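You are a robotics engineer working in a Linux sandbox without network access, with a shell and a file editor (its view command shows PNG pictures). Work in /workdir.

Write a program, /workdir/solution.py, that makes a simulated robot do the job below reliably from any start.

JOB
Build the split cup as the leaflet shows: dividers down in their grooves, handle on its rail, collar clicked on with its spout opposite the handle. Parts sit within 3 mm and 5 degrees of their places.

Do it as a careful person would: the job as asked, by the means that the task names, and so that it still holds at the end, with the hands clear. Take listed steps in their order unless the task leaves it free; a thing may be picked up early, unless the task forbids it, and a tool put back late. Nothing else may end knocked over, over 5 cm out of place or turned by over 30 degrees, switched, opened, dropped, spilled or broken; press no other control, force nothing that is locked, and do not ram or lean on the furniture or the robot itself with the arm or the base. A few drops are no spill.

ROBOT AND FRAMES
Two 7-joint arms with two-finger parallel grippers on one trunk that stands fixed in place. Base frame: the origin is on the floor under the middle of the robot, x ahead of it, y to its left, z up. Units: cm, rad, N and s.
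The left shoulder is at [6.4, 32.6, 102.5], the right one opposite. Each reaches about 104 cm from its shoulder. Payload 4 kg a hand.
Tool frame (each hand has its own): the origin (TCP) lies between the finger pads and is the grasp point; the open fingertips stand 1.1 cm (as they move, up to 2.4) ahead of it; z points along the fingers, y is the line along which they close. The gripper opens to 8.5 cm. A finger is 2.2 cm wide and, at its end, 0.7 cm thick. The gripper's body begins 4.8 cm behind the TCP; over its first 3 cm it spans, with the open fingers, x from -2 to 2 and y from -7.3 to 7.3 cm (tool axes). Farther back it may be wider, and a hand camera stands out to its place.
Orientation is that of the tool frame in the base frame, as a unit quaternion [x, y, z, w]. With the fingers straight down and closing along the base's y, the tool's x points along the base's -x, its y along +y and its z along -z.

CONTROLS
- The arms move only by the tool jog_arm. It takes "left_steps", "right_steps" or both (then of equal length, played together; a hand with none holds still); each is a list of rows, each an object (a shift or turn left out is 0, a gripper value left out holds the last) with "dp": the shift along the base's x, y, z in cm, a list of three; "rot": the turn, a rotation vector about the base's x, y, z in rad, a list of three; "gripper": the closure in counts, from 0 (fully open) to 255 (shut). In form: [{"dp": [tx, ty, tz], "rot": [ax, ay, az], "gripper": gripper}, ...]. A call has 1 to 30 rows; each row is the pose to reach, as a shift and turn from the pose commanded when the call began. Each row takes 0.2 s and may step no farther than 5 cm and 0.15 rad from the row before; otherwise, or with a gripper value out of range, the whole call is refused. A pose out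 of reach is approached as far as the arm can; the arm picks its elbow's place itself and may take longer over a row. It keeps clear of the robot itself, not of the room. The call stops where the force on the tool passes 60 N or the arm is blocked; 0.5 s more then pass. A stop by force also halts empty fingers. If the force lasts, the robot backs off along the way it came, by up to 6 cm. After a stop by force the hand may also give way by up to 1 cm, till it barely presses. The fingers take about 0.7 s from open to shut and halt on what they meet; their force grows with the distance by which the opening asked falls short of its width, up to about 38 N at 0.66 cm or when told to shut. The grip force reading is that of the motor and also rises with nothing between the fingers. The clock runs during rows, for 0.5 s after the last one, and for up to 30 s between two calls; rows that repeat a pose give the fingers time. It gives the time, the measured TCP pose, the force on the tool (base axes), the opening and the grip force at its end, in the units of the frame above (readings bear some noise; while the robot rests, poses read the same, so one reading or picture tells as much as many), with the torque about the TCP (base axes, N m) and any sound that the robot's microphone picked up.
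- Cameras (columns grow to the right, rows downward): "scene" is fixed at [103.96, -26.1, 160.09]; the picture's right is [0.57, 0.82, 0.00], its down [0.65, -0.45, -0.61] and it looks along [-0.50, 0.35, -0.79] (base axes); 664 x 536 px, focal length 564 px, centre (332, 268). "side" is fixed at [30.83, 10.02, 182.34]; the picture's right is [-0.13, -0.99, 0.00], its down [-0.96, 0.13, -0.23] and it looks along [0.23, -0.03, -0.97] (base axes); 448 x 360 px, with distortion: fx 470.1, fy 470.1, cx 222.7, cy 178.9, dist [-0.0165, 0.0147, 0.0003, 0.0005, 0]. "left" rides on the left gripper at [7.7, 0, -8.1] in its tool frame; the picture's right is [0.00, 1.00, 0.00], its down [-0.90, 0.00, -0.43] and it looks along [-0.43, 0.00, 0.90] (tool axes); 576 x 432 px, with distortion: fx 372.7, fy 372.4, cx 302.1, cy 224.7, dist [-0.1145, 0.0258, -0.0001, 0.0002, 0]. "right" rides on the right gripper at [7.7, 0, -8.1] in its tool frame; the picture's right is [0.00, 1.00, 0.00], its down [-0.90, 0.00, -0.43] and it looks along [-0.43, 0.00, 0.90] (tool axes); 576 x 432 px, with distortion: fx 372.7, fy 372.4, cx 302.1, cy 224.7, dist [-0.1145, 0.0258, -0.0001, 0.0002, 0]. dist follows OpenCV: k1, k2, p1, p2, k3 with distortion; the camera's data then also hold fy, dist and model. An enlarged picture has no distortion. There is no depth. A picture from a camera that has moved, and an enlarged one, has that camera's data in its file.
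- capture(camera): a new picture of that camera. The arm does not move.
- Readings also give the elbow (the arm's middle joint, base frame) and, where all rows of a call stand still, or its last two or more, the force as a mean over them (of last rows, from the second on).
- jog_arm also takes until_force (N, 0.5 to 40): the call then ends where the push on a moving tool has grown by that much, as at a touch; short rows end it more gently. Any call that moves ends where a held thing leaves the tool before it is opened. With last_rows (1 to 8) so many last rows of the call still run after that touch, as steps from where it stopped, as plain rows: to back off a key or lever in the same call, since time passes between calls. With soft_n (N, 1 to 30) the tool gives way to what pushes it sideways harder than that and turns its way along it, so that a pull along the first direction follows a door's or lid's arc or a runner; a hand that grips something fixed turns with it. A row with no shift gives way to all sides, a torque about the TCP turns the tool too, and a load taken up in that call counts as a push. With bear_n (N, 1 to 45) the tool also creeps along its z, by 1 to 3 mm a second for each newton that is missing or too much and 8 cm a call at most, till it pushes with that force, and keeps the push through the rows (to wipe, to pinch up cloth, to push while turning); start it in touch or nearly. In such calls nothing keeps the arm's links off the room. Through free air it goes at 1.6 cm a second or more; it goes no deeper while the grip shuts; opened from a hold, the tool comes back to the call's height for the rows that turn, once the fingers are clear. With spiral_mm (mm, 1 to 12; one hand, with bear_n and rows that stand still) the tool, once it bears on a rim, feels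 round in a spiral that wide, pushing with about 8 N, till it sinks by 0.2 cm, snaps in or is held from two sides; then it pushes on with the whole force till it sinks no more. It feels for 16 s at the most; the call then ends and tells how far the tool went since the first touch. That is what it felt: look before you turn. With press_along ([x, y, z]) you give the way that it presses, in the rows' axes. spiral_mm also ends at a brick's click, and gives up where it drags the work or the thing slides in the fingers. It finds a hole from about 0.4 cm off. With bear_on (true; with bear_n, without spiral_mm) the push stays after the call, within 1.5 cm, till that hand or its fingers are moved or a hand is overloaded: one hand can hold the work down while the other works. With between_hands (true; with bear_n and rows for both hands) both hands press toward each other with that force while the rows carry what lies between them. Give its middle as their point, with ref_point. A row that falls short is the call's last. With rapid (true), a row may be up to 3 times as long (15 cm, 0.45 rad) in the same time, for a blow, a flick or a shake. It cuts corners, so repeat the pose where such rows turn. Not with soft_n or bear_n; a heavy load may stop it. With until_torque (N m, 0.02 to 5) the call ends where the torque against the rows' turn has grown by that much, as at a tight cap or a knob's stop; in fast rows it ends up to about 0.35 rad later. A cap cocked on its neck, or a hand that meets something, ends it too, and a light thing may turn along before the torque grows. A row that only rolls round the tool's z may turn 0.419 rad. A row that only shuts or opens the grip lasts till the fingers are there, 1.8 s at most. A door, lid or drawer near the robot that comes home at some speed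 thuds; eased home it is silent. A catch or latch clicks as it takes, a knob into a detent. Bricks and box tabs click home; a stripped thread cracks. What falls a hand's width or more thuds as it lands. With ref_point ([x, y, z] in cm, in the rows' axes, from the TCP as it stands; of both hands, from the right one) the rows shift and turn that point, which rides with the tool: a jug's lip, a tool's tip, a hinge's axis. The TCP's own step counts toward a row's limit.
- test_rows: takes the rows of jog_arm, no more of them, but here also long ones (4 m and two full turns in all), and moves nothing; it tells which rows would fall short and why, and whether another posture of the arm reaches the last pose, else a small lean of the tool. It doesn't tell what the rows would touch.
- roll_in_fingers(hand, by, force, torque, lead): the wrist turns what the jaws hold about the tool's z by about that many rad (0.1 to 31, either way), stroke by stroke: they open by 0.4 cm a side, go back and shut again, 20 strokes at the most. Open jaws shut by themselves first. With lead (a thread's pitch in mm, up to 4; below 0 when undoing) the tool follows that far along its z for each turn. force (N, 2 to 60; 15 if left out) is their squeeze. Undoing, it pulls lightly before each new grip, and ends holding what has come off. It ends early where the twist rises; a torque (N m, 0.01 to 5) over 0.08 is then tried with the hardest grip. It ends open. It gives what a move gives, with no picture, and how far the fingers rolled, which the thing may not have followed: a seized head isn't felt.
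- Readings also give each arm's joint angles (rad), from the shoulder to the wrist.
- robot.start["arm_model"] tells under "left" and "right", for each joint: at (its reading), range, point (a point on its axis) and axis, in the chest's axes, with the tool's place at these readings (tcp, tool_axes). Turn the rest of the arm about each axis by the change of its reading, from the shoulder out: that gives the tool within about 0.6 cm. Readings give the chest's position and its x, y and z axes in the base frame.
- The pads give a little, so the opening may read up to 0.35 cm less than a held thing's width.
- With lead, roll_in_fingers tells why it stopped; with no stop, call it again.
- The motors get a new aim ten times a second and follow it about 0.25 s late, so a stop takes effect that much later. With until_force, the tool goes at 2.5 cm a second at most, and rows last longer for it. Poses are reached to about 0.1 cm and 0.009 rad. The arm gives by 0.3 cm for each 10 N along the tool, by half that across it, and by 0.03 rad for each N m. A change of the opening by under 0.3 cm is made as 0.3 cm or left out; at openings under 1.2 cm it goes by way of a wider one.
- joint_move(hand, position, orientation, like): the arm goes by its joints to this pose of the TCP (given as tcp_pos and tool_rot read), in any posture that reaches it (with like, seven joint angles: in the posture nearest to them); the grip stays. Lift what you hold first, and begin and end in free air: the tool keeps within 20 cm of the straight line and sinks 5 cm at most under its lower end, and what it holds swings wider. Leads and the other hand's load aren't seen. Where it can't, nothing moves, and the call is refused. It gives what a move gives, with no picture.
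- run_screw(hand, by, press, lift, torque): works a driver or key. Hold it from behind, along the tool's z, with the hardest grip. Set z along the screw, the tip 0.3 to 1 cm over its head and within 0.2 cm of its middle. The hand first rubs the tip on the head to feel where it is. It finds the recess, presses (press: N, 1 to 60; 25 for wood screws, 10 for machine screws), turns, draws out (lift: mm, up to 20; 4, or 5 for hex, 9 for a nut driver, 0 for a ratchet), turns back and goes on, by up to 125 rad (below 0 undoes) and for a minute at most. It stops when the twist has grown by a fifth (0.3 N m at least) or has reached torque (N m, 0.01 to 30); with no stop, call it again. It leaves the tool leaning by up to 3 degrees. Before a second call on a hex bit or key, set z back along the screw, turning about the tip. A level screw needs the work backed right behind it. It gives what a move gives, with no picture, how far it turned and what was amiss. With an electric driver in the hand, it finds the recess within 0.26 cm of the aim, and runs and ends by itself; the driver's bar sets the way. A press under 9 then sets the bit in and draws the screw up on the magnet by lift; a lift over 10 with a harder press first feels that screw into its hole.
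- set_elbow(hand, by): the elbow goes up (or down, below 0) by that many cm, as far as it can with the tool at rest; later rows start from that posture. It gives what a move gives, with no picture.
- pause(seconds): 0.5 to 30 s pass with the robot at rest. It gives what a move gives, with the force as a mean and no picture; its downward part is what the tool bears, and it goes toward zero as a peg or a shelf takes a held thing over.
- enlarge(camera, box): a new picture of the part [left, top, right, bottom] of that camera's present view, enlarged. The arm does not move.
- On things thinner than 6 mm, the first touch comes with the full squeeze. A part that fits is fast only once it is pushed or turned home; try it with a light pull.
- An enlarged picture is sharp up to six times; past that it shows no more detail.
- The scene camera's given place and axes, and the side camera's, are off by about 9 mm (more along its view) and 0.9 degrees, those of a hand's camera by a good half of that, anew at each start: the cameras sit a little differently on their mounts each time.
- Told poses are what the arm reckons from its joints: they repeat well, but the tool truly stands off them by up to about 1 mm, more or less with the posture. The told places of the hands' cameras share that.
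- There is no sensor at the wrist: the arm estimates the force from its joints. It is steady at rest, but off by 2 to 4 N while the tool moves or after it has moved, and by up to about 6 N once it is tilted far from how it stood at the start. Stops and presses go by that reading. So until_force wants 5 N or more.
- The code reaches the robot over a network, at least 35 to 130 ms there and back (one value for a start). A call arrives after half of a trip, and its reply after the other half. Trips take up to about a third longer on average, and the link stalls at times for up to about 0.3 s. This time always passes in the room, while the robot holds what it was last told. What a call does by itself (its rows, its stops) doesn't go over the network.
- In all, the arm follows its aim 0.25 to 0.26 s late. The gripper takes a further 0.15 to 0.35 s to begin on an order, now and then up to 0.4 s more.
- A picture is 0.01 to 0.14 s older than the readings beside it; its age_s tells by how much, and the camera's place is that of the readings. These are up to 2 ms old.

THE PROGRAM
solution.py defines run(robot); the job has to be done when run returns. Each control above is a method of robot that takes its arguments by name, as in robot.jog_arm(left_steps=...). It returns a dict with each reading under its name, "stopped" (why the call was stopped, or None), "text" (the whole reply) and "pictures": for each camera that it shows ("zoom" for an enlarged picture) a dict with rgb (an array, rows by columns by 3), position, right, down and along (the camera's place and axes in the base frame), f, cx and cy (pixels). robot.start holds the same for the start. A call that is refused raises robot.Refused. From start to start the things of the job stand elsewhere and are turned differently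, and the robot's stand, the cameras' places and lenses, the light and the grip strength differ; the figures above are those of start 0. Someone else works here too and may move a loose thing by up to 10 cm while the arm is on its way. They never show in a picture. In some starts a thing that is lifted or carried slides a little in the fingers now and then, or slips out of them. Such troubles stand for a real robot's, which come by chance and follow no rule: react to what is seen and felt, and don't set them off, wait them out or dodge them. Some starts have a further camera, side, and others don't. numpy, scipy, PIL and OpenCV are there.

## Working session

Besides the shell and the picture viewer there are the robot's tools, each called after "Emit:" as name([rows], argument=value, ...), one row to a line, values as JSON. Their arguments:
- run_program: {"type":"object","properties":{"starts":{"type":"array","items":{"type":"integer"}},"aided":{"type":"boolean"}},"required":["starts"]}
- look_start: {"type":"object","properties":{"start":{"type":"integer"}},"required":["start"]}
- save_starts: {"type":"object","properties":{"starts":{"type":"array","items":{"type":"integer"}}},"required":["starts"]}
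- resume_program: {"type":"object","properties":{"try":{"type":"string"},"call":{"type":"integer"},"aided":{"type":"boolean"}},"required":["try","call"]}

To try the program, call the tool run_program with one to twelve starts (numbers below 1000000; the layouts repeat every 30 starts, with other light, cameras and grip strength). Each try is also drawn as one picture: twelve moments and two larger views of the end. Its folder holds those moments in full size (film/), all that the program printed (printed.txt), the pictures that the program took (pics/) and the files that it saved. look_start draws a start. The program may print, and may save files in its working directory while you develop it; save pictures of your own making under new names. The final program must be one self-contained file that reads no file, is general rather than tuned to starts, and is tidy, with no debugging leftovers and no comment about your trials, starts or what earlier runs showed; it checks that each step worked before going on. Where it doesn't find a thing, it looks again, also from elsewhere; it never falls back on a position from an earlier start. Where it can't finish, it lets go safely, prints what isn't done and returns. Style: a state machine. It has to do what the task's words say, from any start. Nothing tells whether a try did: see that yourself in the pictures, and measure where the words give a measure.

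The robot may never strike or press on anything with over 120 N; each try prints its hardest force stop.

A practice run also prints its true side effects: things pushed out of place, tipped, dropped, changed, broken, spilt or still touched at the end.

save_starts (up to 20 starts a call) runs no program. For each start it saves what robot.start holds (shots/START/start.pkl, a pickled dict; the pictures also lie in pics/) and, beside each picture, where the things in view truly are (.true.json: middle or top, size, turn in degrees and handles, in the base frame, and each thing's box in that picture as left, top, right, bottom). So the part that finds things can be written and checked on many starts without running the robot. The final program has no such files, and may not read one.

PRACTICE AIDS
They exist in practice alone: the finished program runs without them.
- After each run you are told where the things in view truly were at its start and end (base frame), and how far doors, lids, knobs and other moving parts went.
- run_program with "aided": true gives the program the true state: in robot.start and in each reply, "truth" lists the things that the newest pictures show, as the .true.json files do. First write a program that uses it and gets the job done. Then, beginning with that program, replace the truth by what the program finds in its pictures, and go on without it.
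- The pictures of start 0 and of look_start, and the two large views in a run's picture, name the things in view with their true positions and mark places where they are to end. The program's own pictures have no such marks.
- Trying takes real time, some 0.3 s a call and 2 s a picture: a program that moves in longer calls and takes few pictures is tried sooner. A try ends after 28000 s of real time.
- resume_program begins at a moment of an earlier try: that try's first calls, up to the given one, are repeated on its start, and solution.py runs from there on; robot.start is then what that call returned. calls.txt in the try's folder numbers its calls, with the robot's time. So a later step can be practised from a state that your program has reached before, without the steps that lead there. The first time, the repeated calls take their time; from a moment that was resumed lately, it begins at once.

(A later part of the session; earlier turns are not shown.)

Emit:
run_program(starts=[48,55,57,64,67,101,5,21,29,70,72,76], aided=true)

```text
start 48: the program ran to its end; ended at 593 s after 397 calls; force stops 0; side effects: none; picture: runs/042_start48/film.png
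truly, at the start (base frame, cm): white split cup middle [56.4, -3.3, 80.2], turned 145.0 degrees; narrow pink divider middle [51.5, 26.2, 82.2], turned -84.0 degrees; wide teal divider middle [52.7, 14.7, 82.2], turned -84.0 degrees; wide teal divider middle [60.0, 27.1, 82.2], turned -84.0 degrees; narrow pink divider middle [61.2, 15.6, 82.2], turned -84.0 degrees; purple cup handle middle [49.2, -28.9, 79.4], turned 26.0 degrees; grey spout collar middle [64.9, -31.3, 78.2], turned -1.0 degrees; cup parts board middle [57.2, -25.5, 76.4], turned -90.0 degrees; divider stand middle [56.1, 20.9, 77.6], turned -84.0 degrees; split cup leaflet middle [77.5, -3.0, 89.5], turned -90.0 degrees
truly, at the end (base frame, cm): white split cup middle [54.0, -2.1, 80.2], turned -122.0 degrees; narrow pink divider middle [56.4, -3.1, 81.7], turned -122.0 degrees; wide teal divider middle [55.1, -2.1, 81.7], turned -122.0 degrees; wide teal divider middle [53.6, -1.1, 81.7], turned -122.0 degrees; narrow pink divider middle [52.1, -0.3, 81.7], turned -122.0 degrees; purple cup handle middle [50.7, -7.3, 79.9], turned -122.0 degrees; grey spout collar middle [54.8, -0.8, 84.6], turned -122.0 degrees; cup parts board middle [57.2, -25.5, 76.4], turned -90.0 degrees; divider stand middle [56.1, 20.9, 77.6], turned -84.0 degrees
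truly, parts that move: kitchen scale tare button slides from 0 (shut) to 2 (open) mm: -0 at the start, -0 to -0 on the way, -0 at the end
the split cup is built
cpu 82

start 55: the program ran to its end; ended at 798 s after 558 calls; force stops 0; side effects: none; picture: runs/042_start55/film.png
truly, at the start (base frame, cm): white split cup middle [64.1, 16.3, 80.2], turned 37.0 degrees; narrow pink divider middle [56.3, 45.3, 82.2], turned -84.0 degrees; wide teal divider middle [57.5, 33.8, 82.2], turned -84.0 degrees; wide teal divider middle [64.7, 46.2, 82.2], turned -84.0 degrees; narrow pink divider middle [66.0, 34.7, 82.2], turned -84.0 degrees; purple cup handle middle [57.5, 2.2, 79.4], turned 166.0 degrees; grey spout collar middle [55.3, -16.4, 78.2], turned 164.0 degrees; cup parts board middle [61.6, -9.6, 76.4], turned -89.0 degrees; divider stand middle [60.9, 39.9, 77.6], turned -84.0 degrees
truly, at the end (base frame, cm): white split cup middle [60.9, 14.3, 80.2], turned -111.0 degrees; narrow pink divider middle [63.5, 13.9, 81.7], turned -111.0 degrees; wide teal divider middle [61.9, 14.5, 81.7], turned -111.0 degrees; wide teal divider middle [60.2, 15.3, 81.7], turned -111.0 degrees; narrow pink divider middle [58.6, 15.7, 81.7], turned -111.0 degrees; purple cup handle middle [58.7, 8.5, 79.9], turned -111.0 degrees; grey spout collar middle [61.4, 15.7, 84.6], turned -111.0 degrees; divider stand middle [60.9, 39.9, 77.6], turned -84.0 degrees
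truly, parts that move: kitchen scale tare button slides from 0 (shut) to 2 (open) mm: -0 at the start, -0 to -0 on the way, -0 at the end
setback in align: the handle has slipped out of the fingers
setback in align: the handle does not come to rest over its seat
the split cup is built
cpu 111

start 57: the program ran to its end; ended at 561 s after 384 calls; force stops 0; side effects: none; picture: runs/042_start57/film.png
truly, at the start (base frame, cm): white split cup middle [60.9, 16.9, 80.2], turned -179.0 degrees; narrow pink divider middle [51.1, 42.8, 82.2], turned -91.0 degrees; wide teal divider middle [50.9, 31.2, 82.2], turned -91.0 degrees; wide teal divider middle [59.6, 42.6, 82.2], turned -91.0 degrees; narrow pink divider middle [59.4, 31.0, 82.2], turned -91.0 degrees; purple cup handle middle [56.5, -1.3, 79.4], turned -151.0 degrees; grey spout collar middle [60.1, -15.1, 78.2], turned -80.0 degrees; divider stand middle [55.0, 36.9, 77.6], turned -91.0 degrees; cup parts board middle [55.6, -8.5, 76.4], turned -87.0 degrees; split cup leaflet middle [77.5, 17.0, 89.5], turned -90.0 degrees
truly, at the end (base frame, cm): white split cup middle [53.7, 12.8, 80.2], turned -112.0 degrees; narrow pink divider middle [56.3, 12.4, 81.7], turned -112.0 degrees; wide teal divider middle [54.8, 13.1, 81.7], turned -112.0 degrees; wide teal divider middle [53.0, 13.7, 81.7], turned -112.0 degrees; narrow pink divider middle [51.4, 14.3, 81.7], turned -112.0 degrees; purple cup handle middle [51.4, 7.1, 79.9], turned -112.0 degrees; grey spout collar middle [54.2, 14.3, 84.6], turned -111.0 degrees; divider stand middle [54.8, 36.9, 77.6], turned -91.0 degrees
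truly, parts that move: kitchen scale tare button slides from 0 (shut) to 2 (open) mm: -0 at the start, -0 to -0 on the way, -0 at the end; spinner switch turns from -12 (shut) to 12 (open) degrees: -12 at the start, -12 to -12 on the way, -12 at the end
the split cup is built
cpu 73

start 64: the program ran to its end; ended at 813 s after 556 calls; force stops 0; side effects: none; picture: runs/042_start64/film.png
truly, at the start (base frame, cm): white split cup middle [64.5, 11.3, 80.2], turned -29.0 degrees; narrow pink divider middle [56.1, 39.6, 82.2], turned -86.0 degrees; wide teal divider middle [56.9, 28.0, 82.2], turned -86.0 degrees; wide teal divider middle [64.6, 40.2, 82.2], turned -86.0 degrees; narrow pink divider middle [65.4, 28.6, 82.2], turned -86.0 degrees; purple cup handle middle [60.0, -4.7, 79.4], turned 141.0 degrees; grey spout collar middle [64.0, -19.5, 78.2], turned 73.0 degrees; divider stand middle [60.5, 34.1, 77.6], turned -86.0 degrees; cup parts board middle [60.2, -10.3, 76.4], turned -89.0 degrees
truly, at the end (base frame, cm): white split cup middle [60.5, 8.5, 80.2], turned -112.0 degrees; narrow pink divider middle [63.1, 8.0, 81.7], turned -112.0 degrees; wide teal divider middle [61.5, 8.7, 81.7], turned -112.0 degrees; wide teal divider middle [59.8, 9.4, 81.7], turned 68.0 degrees; narrow pink divider middle [58.2, 10.1, 81.7], turned -112.0 degrees; purple cup handle middle [58.1, 2.8, 79.9], turned -112.0 degrees; grey spout collar middle [61.0, 9.9, 84.6], turned -113.0 degrees; divider stand middle [60.5, 34.0, 77.6], turned -86.0 degrees
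truly, parts that move: kitchen scale tare button slides from 0 (shut) to 2 (open) mm: -0 at the start, -0 to -0 on the way, -0 at the end
setback in approach: the cup has been moved
setback in align: the teal divider has slipped out of the fingers
setback in pick: the pink divider has slipped out of the fingers
the split cup is built
cpu 121

start 67: the program ran to its end; ended at 931 s after 598 calls; force stops 0; side effects: none; picture: runs/042_start67/film.png
truly, at the start (base frame, cm): white split cup middle [67.2, 0.0, 80.2], turned 21.0 degrees; narrow pink divider middle [61.4, 27.0, 82.2], turned -86.0 degrees; wide teal divider middle [62.2, 15.4, 82.2], turned -86.0 degrees; wide teal divider middle [69.9, 27.6, 82.2], turned -86.0 degrees; narrow pink divider middle [70.7, 16.0, 82.2], turned -86.0 degrees; purple cup handle middle [72.6, -30.8, 79.4], turned 93.0 degrees; grey spout collar middle [64.1, -30.2, 78.2], turned -85.0 degrees; cup parts board middle [67.0, -21.2, 76.4], turned -91.0 degrees
truly, at the end (base frame, cm): white split cup middle [65.2, -0.7, 80.2], turned -114.0 degrees; narrow pink divider middle [67.8, -1.3, 81.7], turned -114.0 degrees; wide teal divider middle [66.2, -0.6, 81.7], turned -114.0 degrees; wide teal divider middle [64.5, 0.1, 81.7], turned -114.0 degrees; narrow pink divider middle [63.0, 0.8, 81.7], turned -114.0 degrees; purple cup handle middle [62.6, -6.4, 79.9], turned -115.0 degrees; grey spout collar middle [65.8, 0.6, 84.6], turned -114.0 degrees
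truly, parts that move: kitchen scale tare button slides from 0 (shut) to 2 (open) mm: -0 at the start, -0 to -0 on the way, -0 at the end; spinner switch turns from -12 (shut) to 12 (open) degrees: -12 at the start, -12 to -12 on the way, -12 at the end
setback in align: the handle has slipped out of the fingers
setback in align: the handle has slid too far in the fingers
setback in align: the handle has slipped out of the fingers
the split cup is built
cpu 137

start 101: the program ran to its end; ended at 902 s after 803 calls; force stops 0; side effects: none; picture: runs/042_start101/film.png
truly, at the start (base frame, cm): white split cup middle [66.0, 9.1, 80.2], turned 59.0 degrees; narrow pink divider middle [60.9, 39.5, 82.2], turned -88.0 degrees; wide teal divider middle [61.2, 27.9, 82.2], turned -88.0 degrees; wide teal divider middle [69.4, 39.7, 82.2], turned -88.0 degrees; narrow pink divider middle [69.7, 28.1, 82.2], turned -88.0 degrees; purple cup handle middle [62.4, -7.6, 79.4], turned -15.0 degrees; grey spout collar middle [67.8, -23.4, 78.2], turned -32.0 degrees; divider stand middle [65.0, 33.8, 77.6], turned -88.0 degrees; cup parts board middle [67.2, -15.5, 76.4], turned -90.0 degrees
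truly, at the end (base frame, cm): white split cup middle [71.4, 2.3, 80.2], turned -162.0 degrees; narrow pink divider middle [60.9, 39.5, 82.2], turned -88.0 degrees; wide teal divider middle [61.2, 27.9, 82.2], turned -88.0 degrees; wide teal divider middle [69.4, 39.7, 82.2], turned -88.0 degrees; narrow pink divider middle [69.7, 28.1, 82.2], turned -88.0 degrees; purple cup handle middle [62.4, -7.6, 79.4], turned -15.0 degrees; grey spout collar middle [67.8, -23.4, 78.2], turned -32.0 degrees; divider stand middle [65.0, 33.8, 77.6], turned -88.0 degrees
setback in set_down: the cup has slipped out of the fingers
setback in inspect: the cup is not where it was
setback in inspect: the cup is not where it was
setback in inspect: the cup is not where it was
setback in inspect: the cup is not where it was
setback in inspect: the cup is not where it was
setback in inspect: the cup is not where it was
setback in inspect: the cup is not where it was
setback in inspect: the cup is not where it was
setback in inspect: the cup is not where it was
setback in inspect: the cup is not where it was
setback in inspect: the cup is not where it was
setback in inspect: the cup is not where it was
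setback in inspect: the cup is not where it was
setback in inspect: the cup is not where it was
setback in inspect: the cup is not where it was
setback in inspect: the cup is not where it was
setback in inspect: the cup is not where it was
setback in inspect: the cup is not where it was
setback in inspect: the cup is not where it was
not done: teal divider not in place, teal divider not in place, pink divider not in place, pink divider not in place, handle not in place, collar not in place, collar not clicked on
cpu 69

start 5: the program ran to its end; ended at 590 s after 395 calls; force stops 0; side effects: none; picture: runs/042_start5/film.png
truly, at the start (base frame, cm): white split cup middle [75.0, 18.4, 80.2], turned -112.0 degrees; narrow pink divider middle [67.7, 45.6, 82.2], turned -95.0 degrees; wide teal divider middle [66.8, 34.0, 82.2], turned -95.0 degrees; wide teal divider middle [76.2, 44.9, 82.2], turned -95.0 degrees; narrow pink divider middle [75.3, 33.4, 82.2], turned -95.0 degrees; purple cup handle middle [74.3, 3.9, 79.4], turned -171.0 degrees; grey spout collar middle [74.9, -17.7, 78.2], turned -154.0 degrees; cup parts board middle [72.2, -5.5, 76.4], turned -90.0 degrees
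truly, at the end (base frame, cm): white split cup middle [67.7, 14.3, 80.2], turned -114.0 degrees; narrow pink divider middle [70.3, 13.8, 81.7], turned -114.0 degrees; wide teal divider middle [68.8, 14.5, 81.7], turned -114.0 degrees; wide teal divider middle [67.1, 15.2, 81.7], turned -114.0 degrees; narrow pink divider middle [65.6, 15.9, 81.7], turned -114.0 degrees; purple cup handle middle [65.2, 8.7, 79.9], turned -114.0 degrees; grey spout collar middle [68.3, 15.7, 84.6], turned -115.0 degrees
truly, parts that move: kitchen scale tare button slides from 0 (shut) to 2 (open) mm: -0 at the start, -0 to -0 on the way, -0 at the end; spinner switch turns from -12 (shut) to 12 (open) degrees: -12 at the start, -12 to -12 on the way, -12 at the end
the split cup is built
cpu 73

start 21: the program ran to its end; ended at 570 s after 382 calls; force stops 0; side effects: none; picture: runs/042_start21/film.png
truly, at the start (base frame, cm): white split cup middle [71.2, 4.9, 80.2], turned -123.0 degrees; narrow pink divider middle [68.2, 35.3, 82.2], turned -90.0 degrees; wide teal divider middle [68.2, 23.7, 82.2], turned -90.0 degrees; wide teal divider middle [76.7, 35.3, 82.2], turned -90.0 degrees; narrow pink divider middle [76.7, 23.7, 82.2], turned -90.0 degrees; purple cup handle middle [64.4, -7.2, 79.4], turned -118.0 degrees; grey spout collar middle [72.6, -24.0, 78.2], turned -90.0 degrees; cup parts board middle [70.9, -17.4, 76.4], turned -85.0 degrees
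truly, at the end (base frame, cm): white split cup middle [68.5, 6.2, 80.2], turned -114.0 degrees; narrow pink divider middle [71.1, 5.7, 81.7], turned -114.0 degrees; wide teal divider middle [69.5, 6.3, 81.7], turned -114.0 degrees; wide teal divider middle [67.9, 7.1, 81.7], turned -114.0 degrees; narrow pink divider middle [66.4, 7.8, 81.7], turned -114.0 degrees; purple cup handle middle [66.0, 0.6, 79.9], turned -114.0 degrees; grey spout collar middle [69.1, 7.6, 84.6], turned -113.0 degrees
truly, parts that move: kitchen scale tare button slides from 0 (shut) to 2 (open) mm: -0 at the start, -0 to -0 on the way, -0 at the end; spinner switch turns from -12 (shut) to 12 (open) degrees: -12 at the start, -12 to -12 on the way, -12 at the end
the split cup is built
cpu 71

start 29: the program ran to its end; ended at 655 s after 427 calls; force stops 0; side effects: none; picture: runs/042_start29/film.png
truly, at the start (base frame, cm): white split cup middle [72.1, 4.0, 80.2], turned -78.0 degrees; narrow pink divider middle [66.5, 32.1, 82.2], turned -90.0 degrees; wide teal divider middle [66.4, 20.5, 82.2], turned -90.0 degrees; wide teal divider middle [75.0, 32.0, 82.2], turned -90.0 degrees; narrow pink divider middle [74.9, 20.4, 82.2], turned -90.0 degrees; purple cup handle middle [63.2, -20.5, 79.4], turned 76.0 degrees; grey spout collar middle [71.9, -33.0, 78.1], turned -164.0 degrees
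truly, at the end (base frame, cm): white split cup middle [67.2, -0.5, 80.2], turned -117.0 degrees; narrow pink divider middle [69.8, -1.1, 81.7], turned -117.0 degrees; wide teal divider middle [68.3, -0.4, 81.7], turned -117.0 degrees; wide teal divider middle [66.7, 0.4, 81.7], turned -117.0 degrees; narrow pink divider middle [65.2, 1.2, 81.7], turned -117.0 degrees; purple cup handle middle [64.5, -6.0, 79.9], turned -117.0 degrees; grey spout collar middle [67.9, 0.9, 84.6], turned -115.0 degrees
truly, parts that move: kitchen scale tare button slides from 0 (shut) to 2 (open) mm: -0 at the start, -0 to -0 on the way, -0 at the end; spinner switch turns from -12 (shut) to 12 (open) degrees: -12 at the start, -12 to -12 on the way, -12 at the end
setback in approach: the collar has been moved
the split cup is built
cpu 109

start 70: the program ran to its end; ended at 508 s after 372 calls; force stops 0; side effects: none; picture: runs/042_start70/film.png
truly, at the start (base frame, cm): white split cup middle [60.5, -5.6, 80.2], turned 180.0 degrees; narrow pink divider middle [52.2, 25.0, 82.2], turned -91.0 degrees; wide teal divider middle [52.0, 13.4, 82.2], turned -91.0 degrees; wide teal divider middle [60.7, 24.8, 82.2], turned -91.0 degrees; narrow pink divider middle [60.5, 13.2, 82.2], turned -91.0 degrees; purple cup handle middle [48.0, -26.2, 79.4], turned -114.0 degrees; grey spout collar middle [60.8, -38.3, 78.1], turned -173.0 degrees; cup parts board middle [56.4, -25.5, 76.4], turned -93.0 degrees; divider stand middle [56.1, 19.1, 77.6], turned -91.0 degrees; split cup leaflet middle [77.5, -3.0, 89.5], turned -90.0 degrees
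truly, at the end (base frame, cm): white split cup middle [54.9, -3.1, 80.2], turned -114.0 degrees; narrow pink divider middle [57.4, -3.6, 81.7], turned -114.0 degrees; wide teal divider middle [56.0, -2.9, 81.7], turned -114.0 degrees; wide teal divider middle [54.2, -2.2, 81.7], turned -114.0 degrees; narrow pink divider middle [52.7, -1.5, 81.7], turned -114.0 degrees; purple cup handle middle [52.4, -8.7, 79.9], turned -114.0 degrees; grey spout collar middle [55.5, -1.7, 84.6], turned -114.0 degrees; cup parts board middle [56.4, -25.5, 76.4], turned -93.0 degrees
truly, parts that move: kitchen scale tare button slides from 0 (shut) to 2 (open) mm: -0 at the start, -0 to -0 on the way, -0 at the end
the split cup is built
cpu 75

start 72: the program ran to its end; ended at 599 s after 426 calls; force stops 0; side effects: none; picture: runs/042_start72/film.png
truly, at the start (base frame, cm): white split cup middle [68.8, -1.3, 80.2], turned 142.0 degrees; narrow pink divider middle [61.6, 29.7, 82.2], turned -85.0 degrees; wide teal divider middle [62.5, 18.1, 82.2], turned -85.0 degrees; wide teal divider middle [70.1, 30.4, 82.2], turned -85.0 degrees; narrow pink divider middle [71.0, 18.8, 82.2], turned -85.0 degrees; purple cup handle middle [69.9, -43.1, 77.0], turned 8.0 degrees; grey spout collar middle [69.9, -28.8, 78.2], turned 177.0 degrees; divider stand middle [66.1, 24.3, 77.6], turned -85.0 degrees
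truly, at the end (base frame, cm): white split cup middle [65.9, -0.7, 80.2], turned -114.0 degrees; narrow pink divider middle [68.5, -1.3, 81.7], turned -114.0 degrees; wide teal divider middle [67.0, -0.5, 81.7], turned -114.0 degrees; wide teal divider middle [65.3, 0.3, 81.7], turned -114.0 degrees; narrow pink divider middle [63.7, 0.9, 81.7], turned -114.0 degrees; purple cup handle middle [63.4, -6.4, 79.9], turned -114.0 degrees; grey spout collar middle [66.5, 0.7, 84.6], turned -114.0 degrees
truly, parts that move: kitchen scale tare button slides from 0 (shut) to 2 (open) mm: -0 at the start, -0 to -0 on the way, -0 at the end; spinner switch turns from -12 (shut) to 12 (open) degrees: -12 at the start, -12 to -12 on the way, -12 at the end
setback in approach: the cup has been moved
the split cup is built
cpu 71

start 76: the program ran to its end; ended at 550 s after 387 calls; force stops 0; side effects: none; picture: runs/042_start76/film.png
truly, at the start (base frame, cm): white split cup middle [62.4, 3.2, 80.2], turned -54.0 degrees; narrow pink divider middle [57.3, 31.0, 82.2], turned -95.0 degrees; wide teal divider middle [56.3, 19.4, 82.2], turned -95.0 degrees; wide teal divider middle [65.7, 30.3, 82.2], turned -95.0 degrees; narrow pink divider middle [64.7, 18.7, 82.2], turned -95.0 degrees; purple cup handle middle [66.7, -12.5, 79.4], turned 171.0 degrees; grey spout collar middle [58.9, -33.1, 78.1], turned 63.0 degrees; cup parts board middle [62.2, -20.5, 76.4], turned -90.0 degrees; divider stand middle [60.7, 24.9, 77.6], turned -95.0 degrees
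truly, at the end (base frame, cm): white split cup middle [59.2, -0.1, 80.2], turned -114.0 degrees; narrow pink divider middle [61.8, -0.6, 81.7], turned -114.0 degrees; wide teal divider middle [60.3, 0.1, 81.7], turned -114.0 degrees; wide teal divider middle [58.6, 0.9, 81.7], turned -114.0 degrees; narrow pink divider middle [57.1, 1.5, 81.7], turned -114.0 degrees; purple cup handle middle [56.7, -5.7, 79.9], turned -114.0 degrees; grey spout collar middle [59.8, 1.3, 84.6], turned -114.0 degrees
the split cup is built
cpu 74
```

```bash
cd /workdir && head -90 runs/042_start101/notes.txt | cut -c1-200; ls runs/042_start101/pics | head -40; cat src/e_find.py
```

```text
[0] STATE unfold None t 0.0
[2] STATE survey None t 8.8
[3] route None
[4] route None
[7] route None
[10] route None
[13] route None
[16] route None
[17] route None
[20] route None
[23] route None
[26] route None
[28] rim 0.3249700367450714 [65.8  7.6 84.5]
[28] coarse teal divider 0.69 [69.76 39.   76.6 ] yaw -90.0 tilt 0.0 <off [ 0.36 -0.7  -0.3 ] -2.0 true tilt 0>
[28] coarse teal divider 0.68 [61.76 27.5  76.6 ] yaw -90.0 tilt 0.0 <off [ 0.56 -0.4  -0.3 ] -2.0 true tilt 0>
[28] coarse pink divider 0.68 [70.26 27.5  76.6 ] yaw -90.0 tilt 0.0 <off [ 0.56 -0.6  -0.3 ] -2.0 true tilt 0>
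[28] coarse pink divider 0.66 [61.26 39.   76.6 ] yaw -90.0 tilt 0.0 <off [ 0.36 -0.5  -0.3 ] -2.0 true tilt 0>
[28] coarse handle 0.62 [61.25 -7.95 76.6 ] yaw -20.0 tilt 0.0 <off [ 0.36 -0.9  -0.3 ] -5.0 true tilt 0>
[28] coarse collar 0.66 [ 69.1  -24.48  76.56] yaw 150.0 tilt 0.0 <off [ 0.46 -0.6  -0.32] 2.0 true tilt 0>
[28] table 76.0 edge 54.2592513768826 foot 79.2592513768826
[28] STATE calibrate None t 33.0
[29] route None
[30] route None
[32] route None
[34] view 1.0 [65.41  8.17 76.27] yaw -0.0 tilt 0.0 t [-0.02  0.    0.05] r [0.34 0.34 0.42]
[35] route None
[37] view 1.0 [65.78  8.69 75.9 ] yaw -0.0 tilt 0.0 t [ 0.28 -0.02  0.63] r [0.31 0.65 0.23]
[38] route None
[40] view 1.0 [65.81  8.67 75.86] yaw -0.0 tilt 0.0 t [ 0.22 -0.03  0.67] r [0.33 0.73 0.18]
[41] route None
[43] view 0.99 [65.79  8.72 76.05] yaw 0.0 tilt 0.0 t [0.23 0.11 0.53] r [0.33 0.79 0.12]
[44] route None
[46] view 0.98 [65.79  8.73 76.06] yaw 0.0 tilt 0.0 t [0.22 0.12 0.52] r [0.34 0.84 0.08]
[47] route None
[49] view 1.0 [65.79  8.73 76.04] yaw 0.0 tilt 0.0 t [0.19 0.11 0.55] r [0.33 0.9  0.02]
[50] route None
[52] view 1.0 [65.8   8.73 76.04] yaw 0.0 tilt 0.0 t [0.2  0.11 0.54] r [ 0.33  0.89 -0.  ]
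[52] mount left t [0.17 0.12 0.54] r [ 0.35  0.95 -0.04] - [65.79  8.73 76.04] yaw 58.9 tilt 0.0 <off [0.09 0.12 0.09] -0.1 true tilt 0>
[52] coarse teal divider 0.67 [69.78 40.   76.64] yaw 90.0 tilt 0.0 <off [ 0.38  0.3  -0.26] -2.0 true tilt 0>
[52] coarse teal divider 0.65 [61.28 28.   76.64] yaw -90.0 tilt 0.0 <off [ 0.08  0.1  -0.26] -2.0 true tilt 0>
[52] coarse pink divider 0.66 [61.28 40.   76.64] yaw -90.0 tilt 0.0 <off [ 0.38  0.5  -0.26] -2.0 true tilt 0>
[52] coarse pink divider 0.62 [70.28 28.5  76.64] yaw 90.0 tilt 0.0 <off [ 0.58  0.4  -0.26] -2.0 true tilt 0>
[52] coarse handle 0.62 [61.27 -7.45 76.64] yaw -20.0 tilt 0.0 <off [ 0.38 -0.4  -0.26] -5.0 true tilt 0>
[52] coarse collar 0.71 [ 69.12 -24.48  76.6 ] yaw 150.0 tilt 0.0 <off [ 0.48 -0.6  -0.28] 2.0 true tilt 0>
[52] table 76.04281901711745 edge 54.281538364990794 foot 79.2815383649908
[52] STATE choose None t 58.7
[52] STATE plan_cup cup t 58.7
[52] STATE approach cup t 58.7
[52] plan left 1.38 grasp t [-0.23 -4.34  8.57] r [ -0. 168.   0.] 0.4 goal [65.28  5.   76.04] yaw -115.0 tilt 0.0 set_down
[54] route None
[57] before grasp 0.93 t [-0.03 -0.03 -0.01] r [-0.    0.   -0.08] <off [0.1  0.08 0.08] -0.2 true tilt 0>
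[58] STATE pick cup t 83.0
[60] gripped 0.48 33.4 [ 1.6 -0.6 -0.1] t [ 0.03 -0.    0.  ] r [ 0.01  0.03 -0.18]
[61] lifted 0.48 [ 1.2 -0.7 -2.5]
[61] STATE set_down cup t 88.3
[62] route [[15.1, 6.3, 10.1], [15.1, 6.3, 16.0], [7.2, 7.0, 16.0], [7.2, 7.0, 10.1]]
[64]    ! jog_arm ['stopped in row 20 (left hand): the held thing left the tool; the commanded pose is now the measured one']
[64] 
>> setback in set_down: the cup has slipped out of the fingers
[64] STATE recover cup t 105.3
[66] route None
[67] STATE survey cup t 110.8
[69] route None
[72] route None
[75] route None
[78] route None
[79] route None
[82] route None
[85] route None
[88] route None
[91] rim 0.25370219349861145 [71.8   2.4  84.54]
[91] coarse teal divider 0.66 [61.28 28.   76.64] yaw -90.0 tilt 0.0 <off [ 0.08  0.1  -0.26] -2.0 true tilt 0>
[91] coarse teal divider 0.63 [69.78 40.5  76.64] yaw -90.0 tilt 0.0 <off [ 0.38  0.8  -0.26] -2.0 true tilt 0>
[91] coarse pink divider 0.62 [69.78 28.5  76.64] yaw -90.0 tilt 0.0 <off [ 0.08  0.4  -0.26] -2.0 true tilt 0>
[91] coarse pink divider 0.61 [61.28 40.   76.64] yaw -90.0 tilt 0.0 <off [ 0.38  0.5  -0.26] -2.0 true tilt 0>
[91] coarse handle 0.61 [61.27 -7.45 76.64] yaw -20.0 tilt 0.0 <off [ 0.38 -0.4  -0.26] -5.0 true tilt 0>
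[91] coarse collar 0.72 [ 69.12 -24.48  76.6 ] yaw 150.0 tilt 0.0 <off [ 0.48 -0.6  -0.28] 2.0 true tilt 0>
[91] table 76.04281901711745 edge 54.281538364990794 foot 79.2815383649908
[91] STATE inspect cup t 136.3
[92] route None
[93] route None
[96] route None
[99] route None
[102] route None
[104] inspect 0.26 [71.63  2.17 76.55] yaw -156.9 tilt 8.8
[104] 
>> setback in inspect: the cup is not where it was
[104] STATE recover cup t 150.5
[105] route None
[106] STATE survey cup t 154.8
000_left.json
000_left.png
000_right.json
000_right.png
000_scene.json
000_scene.png
000_side.json
000_side.png
011_zoom.json
011_zoom.png
014_zoom.json
014_zoom.png
018_zoom.json
018_zoom.png
027_zoom.json
027_zoom.png
030_zoom.json
030_zoom.png
033_zoom.json
033_zoom.png
041_zoom.json
041_zoom.png
044_zoom.json
044_zoom.png
048_zoom.json
048_zoom.png
051_zoom.json
051_zoom.png
055_zoom.json
055_zoom.png
058_zoom.json
058_zoom.png
061_zoom.json
061_zoom.png
069_zoom.json
069_zoom.png
087_zoom.json
087_zoom.png
091_zoom.json
091_zoom.png
# ---------------------------------------------------------------- finding things

def tint_mask(view, tint):
    """The pixels of a colour, judged against the white of the table."""
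    if "tints" not in view.layers:
        logs = np.log(cv2.GaussianBlur(view.rgb, (0, 0), 0.8) + 4)
        light = logs.mean(2)
        pale = (light > np.percentile(light, 55)) & (np.ptp(logs, axis=2) < 0.35) & (light < 5.5)
        if view.mount.white is None:
            view.mount.white = np.median(logs[pale], 0)
        view.layers["tints"] = logs - view.mount.white
    logs = view.layers["tints"]
    red, blue, light = logs[..., 0] - logs[..., 1], logs[..., 2] - logs[..., 1], logs.mean(2)
    if tint == "teal":
        mask = (red < -0.33) & (blue > -0.1) & (blue < 0.35)
    elif tint == "pink":
        mask = (red > 0.55) & (blue > 0.1) & (red > blue)
    elif tint == "purple":
        mask = (blue > 0.35) & (blue > red + 0.2) & (red > -0.05)
    elif tint == "grey":
        mask = (blue - red > 0.04) & (np.abs(red + 0.1) < 0.12) & (light < -0.25) & (light > -1.9)
        mask = ndimage.binary_opening(ndimage.binary_closing(mask, iterations=1), iterations=1)
    else:
        mask = (blue - red < -0.3) & (blue < -0.15)
    return mask


def open_pixels(view):
    """The pixels in which the camera's own fingers are not in the way."""
    if "open" not in view.layers:
        mask = np.ones(view.rgb.shape[:2], np.uint8)
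        shape, frame = view.blockers[0]
        for corners in shape.solids:
            local = apply(inverse(view.camera) @ frame, corners)
            if local[:, 2].min() > 0.5:
                cv2.fillConvexPoly(mask, cv2.convexHull(view.pixels(local).astype(np.int32)), 0)
        view.layers["open"] = cv2.erode(mask, np.ones((15, 15), np.uint8)).astype(np.float32)
    return view.layers["open"]


class Grid:
    """Square cells over a level area; the first index runs along x."""

    def __init__(self, low, high, cell):
        self.low, self.cell = np.array(low[:2], float), cell
        self.size = np.ceil((np.array(high[:2]) - self.low) / cell).astype(int) + 1
        self.x, self.y = self.low[:, None, None] + cell * np.indices(self.size)

    def distance(self, point):
        return np.hypot(self.x - point[0], self.y - point[1])

    def warp(self, view, image, z):
        """What the view shows of the level plane at height z; 0 outside the picture."""
        cells = np.array([[0, self.cell, self.low[0]], [self.cell, 0, self.low[1]], [0, 0, z], [0, 0, 1]])
        lens = np.array([[view.f, 0, view.centre[0]], [0, view.f, view.centre[1]], [0, 0, 1]])
        return cv2.warpPerspective(image, lens @ (inverse(view.camera) @ cells)[:3], self.size[::-1],
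                                   flags=cv2.INTER_LINEAR | cv2.WARP_INVERSE_MAP)

    def blend(self, views, images, z, doubt):
        """The mean over the views that see each cell, less where few of them do."""
        total = sum(self.warp(v, image * open_pixels(v), z) for v, image in zip(views, images))
        return total / (sum(self.warp(v, open_pixels(v), z) for v in views) + doubt)

    def peak(self, score):
        index = np.unravel_index(score.argmax(), score.shape)
        return float(score[index]), self.x[index], self.y[index]


def find_leaflet(pairs):
    """The sloping plane of the leaflet's print as (normal toward the robot, offset), or None."""
    sift, points = cv2.SIFT_create(), []
    for pair in pairs:
        (marks_a, codes_a), (marks_b, codes_b) = [
            sift.detectAndCompute(v.rgb.mean(2).astype(np.uint8), open_pixels(v).astype(np.uint8))
            for v in pair]
        if min(len(marks_a), len(marks_b)) < 2:
            continue
        eye_a, eye_b = (view.camera[:3, 3] for view in pair)
        for best, second in cv2.BFMatcher().knnMatch(codes_a, codes_b, k=2):
            rays = np.c_[pair[0].ray(marks_a[best.queryIdx].pt), -pair[1].ray(marks_b[best.trainIdx].pt)]
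            depth = np.linalg.lstsq(rays, eye_b - eye_a, rcond=None)[0]
            meets = np.linalg.norm(rays @ depth - (eye_b - eye_a)) < 0.5 and 15 < depth[0] < 100
            if best.distance < 0.8 * second.distance and meets:
                points.append(eye_a + rays[:, 0] * depth[0])
    if len(points) < 25:
        return None
    points, chance, inliers = np.array(points), np.random.default_rng(0), []
    for a, b, c in points[chance.integers(len(points), size=(3000, 3))]:
        normal = unit(np.cross(b - a, c - a))
        if abs(normal[0]) > 0.6:
            inliers = max(inliers, points[np.abs((points - a) @ normal) < 0.7], key=len)
    if len(inliers) < 25:
        return None
    middle = inliers.mean(0)
    normal = np.linalg.svd(inliers - middle, full_matrices=False)[2][2]
    normal *= -np.sign(normal[0])
    return normal, -normal @ middle


def find_rim(views, grid, heights):
    """Score and middle of the likeliest sharp ring of the cup's size that is darker inside."""
    reach = round((CUP_INNER + 1.5) / grid.cell)
    offsets = np.indices((2 * reach + 1,) * 2) - reach
    radii = np.maximum(np.hypot(*offsets), 1)
    sharp, soft = (np.exp(-0.5 * ((radii * grid.cell - CUP_INNER) / w) ** 2) for w in (0.15, 0.6))
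    kernels = (offsets / radii * (sharp / sharp.sum() - 0.8 * soft / soft.sum())).astype(np.float32)
    greys = [np.log(cv2.GaussianBlur(view.rgb.mean(2), (0, 0), 0.7) + 4) for view in views]
    found = []
    for z in heights:
        total = seen = 0
        for view, grey in zip(views, greys):
            valid = ndimage.minimum_filter(grid.warp(view, open_pixels(view), z), 3)
            slope = np.array(np.gradient(grid.warp(view, grey, z)))
            slope *= valid / (np.hypot(*slope) + 0.05)
            score = sum(cv2.filter2D(s, -1, kernel) for s, kernel in zip(slope, kernels))
            total, seen = total + ndimage.maximum_filter(score, 5), seen + valid
        value, x, y = grid.peak(cv2.blur(total, (3, 3)) / (cv2.blur(seen, (reach, reach)) + 1))
        found.append((value, np.array([x, y, z])))
    return max(found, key=lambda entry: entry[0])


def centre_on_rim(view, cup):
    """Gives the view the play that lays the rim which it shows on the rim of the cup's pose."""
    rim = apply(cup, UP * CUP_HEIGHT)
    _, seen = find_rim([view], Grid(rim - 8, rim + 8, 0.15), rim[2] + np.arange(-2, 2.1, 0.5))
    view.play[:3] = (rim - seen) @ view.camera[:3, :3]


def find_table_edge(views, grid, z):
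    """The x of the long line where the picture turns lighter toward the things."""
    slopes = []
    for view in views:
        valid = ndimage.minimum_filter(grid.warp(view, open_pixels(view), z), 5) > 0.99
        slope = np.gradient(grid.warp(view, np.log(view.rgb[..., 2] + 4), z), axis=0)
        slopes.append(np.percentile(np.where(valid, slope, 0), 40, axis=1))
    strength = np.sum(np.maximum(slopes, 0), 0)
    return grid.x[np.flatnonzero(strength > 0.35 * strength.max())[-1], 0]


def fill_boards(wood):
    """The mask with each large patch filled to the rectangle round it and the rest left out."""
    filled = np.zeros(wood.shape, np.uint8)
    patches, count = ndimage.label(ndimage.binary_opening(wood, iterations=2))
    for label in range(1, count + 1):
        cells = np.argwhere(patches == label)[:, ::-1].astype(np.int32)
        if len(cells) > 150:
            cv2.fillConvexPoly(filled, cv2.boxPoints(cv2.minAreaRect(cells)).round().astype(np.int32), 1)
    return filled > 0


def search(shape, tint, rests, views, grid, likely=1.0):
    """Resting poses, best first with their scores, at which the shape's edges meet colour borders.

    `rests` are the ways of lying about the grid's origin; each is tried at every turn and cell.
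    Standing upright counts as a little likelier than the others, and `likely` weighs the cells.
    """
    middle = np.r_[grid.x.mean(), grid.y.mean(), rests[0][2, 3]]
    nearness = []
    for view in views:
        mask = tint_mask(view, tint)
        border = mask & ~ndimage.binary_erosion(mask, border_value=1)
        width = 1.3 * grid.cell * view.f / np.linalg.norm(middle - view.camera[:3, 3])
        distance = cv2.distanceTransform((~border).astype(np.uint8), cv2.DIST_L2, 3)
        nearness.append(1 / (1 + (np.minimum(distance, 500) / width) ** 2))
    points = shape.points[::max(1, len(shape.points) // 80)]
    pad, levels, found = math.ceil(np.linalg.norm(points, axis=1).max() / grid.cell) + 1, {}, []
    wide = Grid(grid.low - pad * grid.cell, grid.low + (grid.size + pad) * grid.cell, grid.cell)
    for rest, turn in itertools.product(rests, np.arange(0, 2 * math.pi, rad(10))):
        frame, score = spin(z=turn) @ rest, np.zeros(grid.size, np.float32)
        for x, y, z in np.round(apply(frame, points) / grid.cell).astype(int) + (pad, pad, 0):
            if z not in levels:
                levels[z] = wide.blend(views, nearness, z * grid.cell, doubt=0.5)
            score += levels[z][x:x + grid.size[0], y:y + grid.size[1]]
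        value, x, y = grid.peak(score * likely / len(points))
        found.append((value if rest[2, 2] > 0.99 else 0.92 * value, shift(x, y) @ frame))
    return sorted(found, key=lambda entry: -entry[0])
```

View /workdir/runs/042_start101/film.png

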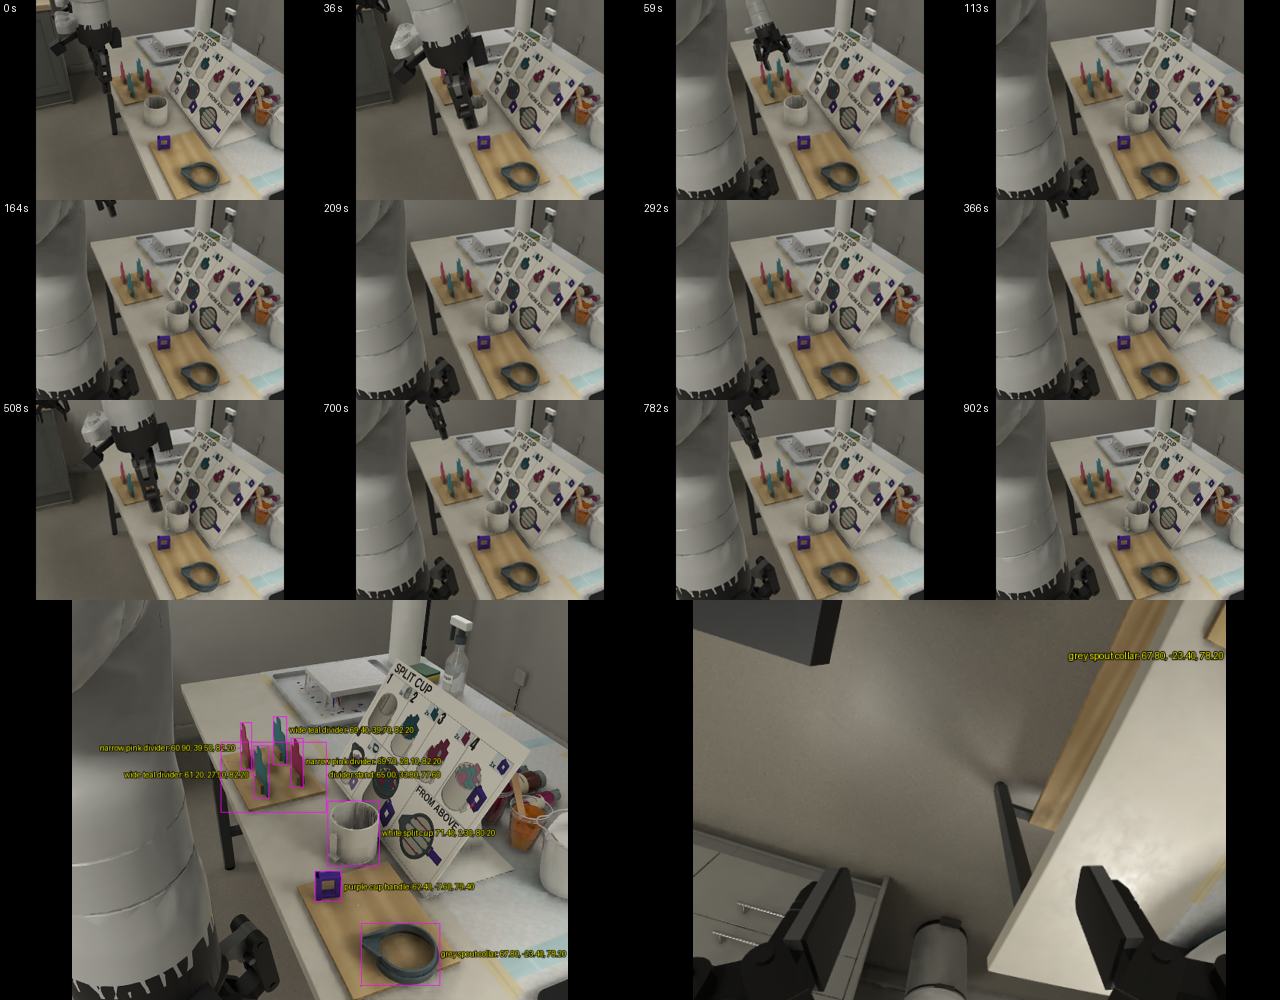

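```bash
cd /workdir && cat src/a_geom.py; grep -h -A1 "STATE set_down cup" runs/04[02]_*/notes.txt | grep route | cut -c1-200
```

```text
"""Builds the split cup: two teal dividers, two pink ones, the handle, and last the collar.

Things are measured by fitting edge models to the pictures of the hands' cameras. One hand sets
each part in while the other hand's camera watches; both hands press the collar until it clicks.
After any setback, such as a thing that was moved or has slipped, the bench is surveyed anew.
The state machine is the class Job. Lengths are in cm, angles in rad and forces in N.
"""

import contextlib
import itertools
import math
from dataclasses import dataclass
from typing import NamedTuple

import cv2
import numpy as np
from scipy import ndimage
from scipy.spatial import ConvexHull
from scipy.spatial.distance import cdist
from scipy.spatial.transform import Rotation

# ---------------------------------------------------------------- poses

rad = math.radians
UP = np.array([0.0, 0.0, 1.0])


def unit(v):
    return v / max(np.linalg.norm(v), 1e-12)


def wrap(angle):
    return (angle + math.pi) % (2 * math.pi) - math.pi


def rotvec(matrix):
    return Rotation.from_matrix(matrix[:3, :3]).as_rotvec()


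def pose(position=(0, 0, 0), turn=(0, 0, 0)):
    """4x4 pose from a position and a rotation vector."""
    result = np.eye(4)
    result[:3, :3] = Rotation.from_rotvec(np.array(turn, float)).as_matrix()
    result[:3, 3] = position
    return result


def spin(x=0.0, y=0.0, z=0.0):
    return pose(turn=(x, y, z))


def shift(x=0.0, y=0.0, z=0.0):
    return pose((x, y, z))


def inverse(frame):
    return np.linalg.inv(frame)


def apply(frame, points):
    return np.asarray(points, float) @ frame[:3, :3].T + frame[:3, 3]


def apart(a, b):
    """Distance and angle between two poses."""
    return np.linalg.norm(a[:3, 3] - b[:3, 3]), np.linalg.norm(rotvec(inverse(a) @ b))


def heading_of(v):
    return math.atan2(v[1], v[0])


def toward(angle):
    return np.array([math.cos(angle), math.sin(angle), 0.0])


def angle_between(a, b):
    return math.atan2(np.linalg.norm(np.cross(a, b)), np.dot(a, b))


def swing(a, b):
    """Rotation vector of the shortest turn from direction a to direction b."""
    return unit(np.cross(a, b)) * angle_between(a, b)


def straight(start, target, pace, turns=0):
    """Poses, one for each row, that lead to the target, with so many whole twists on top."""
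    lean = swing(start[:3, 2], target[:3, 2])
    twist = rotvec(inverse(pose(turn=lean) @ start) @ target)[2] + 2 * math.pi * turns
    travel = target[:3, 3] - start[:3, 3]
    turning = math.hypot(twist, np.linalg.norm(lean))
    count = max(1, math.ceil(max(np.linalg.norm(travel) / pace, turning / 0.13)))
    return [pose(start[:3, 3] + travel * s, lean * s) @ pose(turn=rotvec(start)) @ spin(z=twist * s)
            for s in np.arange(1, count + 1) / count]


def tool_down(position, heading, pitch=0.0):
    """Fingers down, the camera facing `heading`; pitch swings the fingers that way."""
    return pose(position, (0, 0, heading)) @ spin(y=math.pi - pitch)


[58] route [[10.6, -7.2, 10.1], [10.9, -3.8, 10.1]]
[61] route [[17.4, 14.0, 10.1], [10.9, 10.2, 10.1]]
[61] route [[17.3, 3.7, 10.1], [10.9, 3.2, 10.1]]
[62] route [[11.6, 19.3, 10.0], [10.9, 14.2, 10.1]]
[62] route [[11.3, 2.9, 10.1], [10.9, -1.8, 10.1]]
[64] route [[17.2, 12.5, 10.1], [10.9, 9.2, 10.1]]
[63] route [[10.1, 5.3, 10.1], [10.9, 0.2, 10.1]]
[62] route [[12.9, 17.5, 10.1], [3.1, 20.8, 10.1]]
[61] route [[16.7, 15.4, 10.1], [10.9, 7.2, 10.1]]
[61] route [[19.5, 14.3, 10.2], [10.9, 12.2, 10.1]]
[60] route [[14.8, -3.8, 10.1], [10.4, -2.4, 10.1], [10.4, -2.4, 13.1], [2.8, -0.0, 13.1], [2.8, -0.0, 10.1]]
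[62] route [[15.1, 6.3, 10.1], [15.1, 6.3, 16.0], [7.2, 7.0, 16.0], [7.2, 7.0, 10.1]]
[61] route [[8.5, 7.8, 10.1], [5.1, 8.8, 10.1]]
[61] route [[8.2, 3.8, 10.1], [4.2, 2.0, 10.1]]
[58] route [[15.4, -0.1, 10.1], [6.1, -0.2, 10.1]]
[66] route [[11.8, 20.6, 10.1], [4.1, 16.8, 10.1]]
[61] route [[11.5, 19.4, 10.1], [14.9, 13.2, 10.1]]
[61] route [[17.3, 12.5, 10.1], [13.9, 11.2, 10.1]]
[105] route [[5.4, 7.3, 10.1], [7.1, 10.8, 10.1]]
[58] route [[14.3, -4.2, 10.1], [7.1, 1.8, 10.1]]
[58] route [[16.2, -1.2, 10.1], [6.1, -1.2, 10.1]]
[112] route [[9.4, 3.7, 10.1], [10.0, 2.6, 10.1], [10.0, 2.6, 10.1], [7.1, 1.8, 10.1]]
[62] route [[16.6, 6.1, 10.1], [13.9, -1.8, 10.1]]
```

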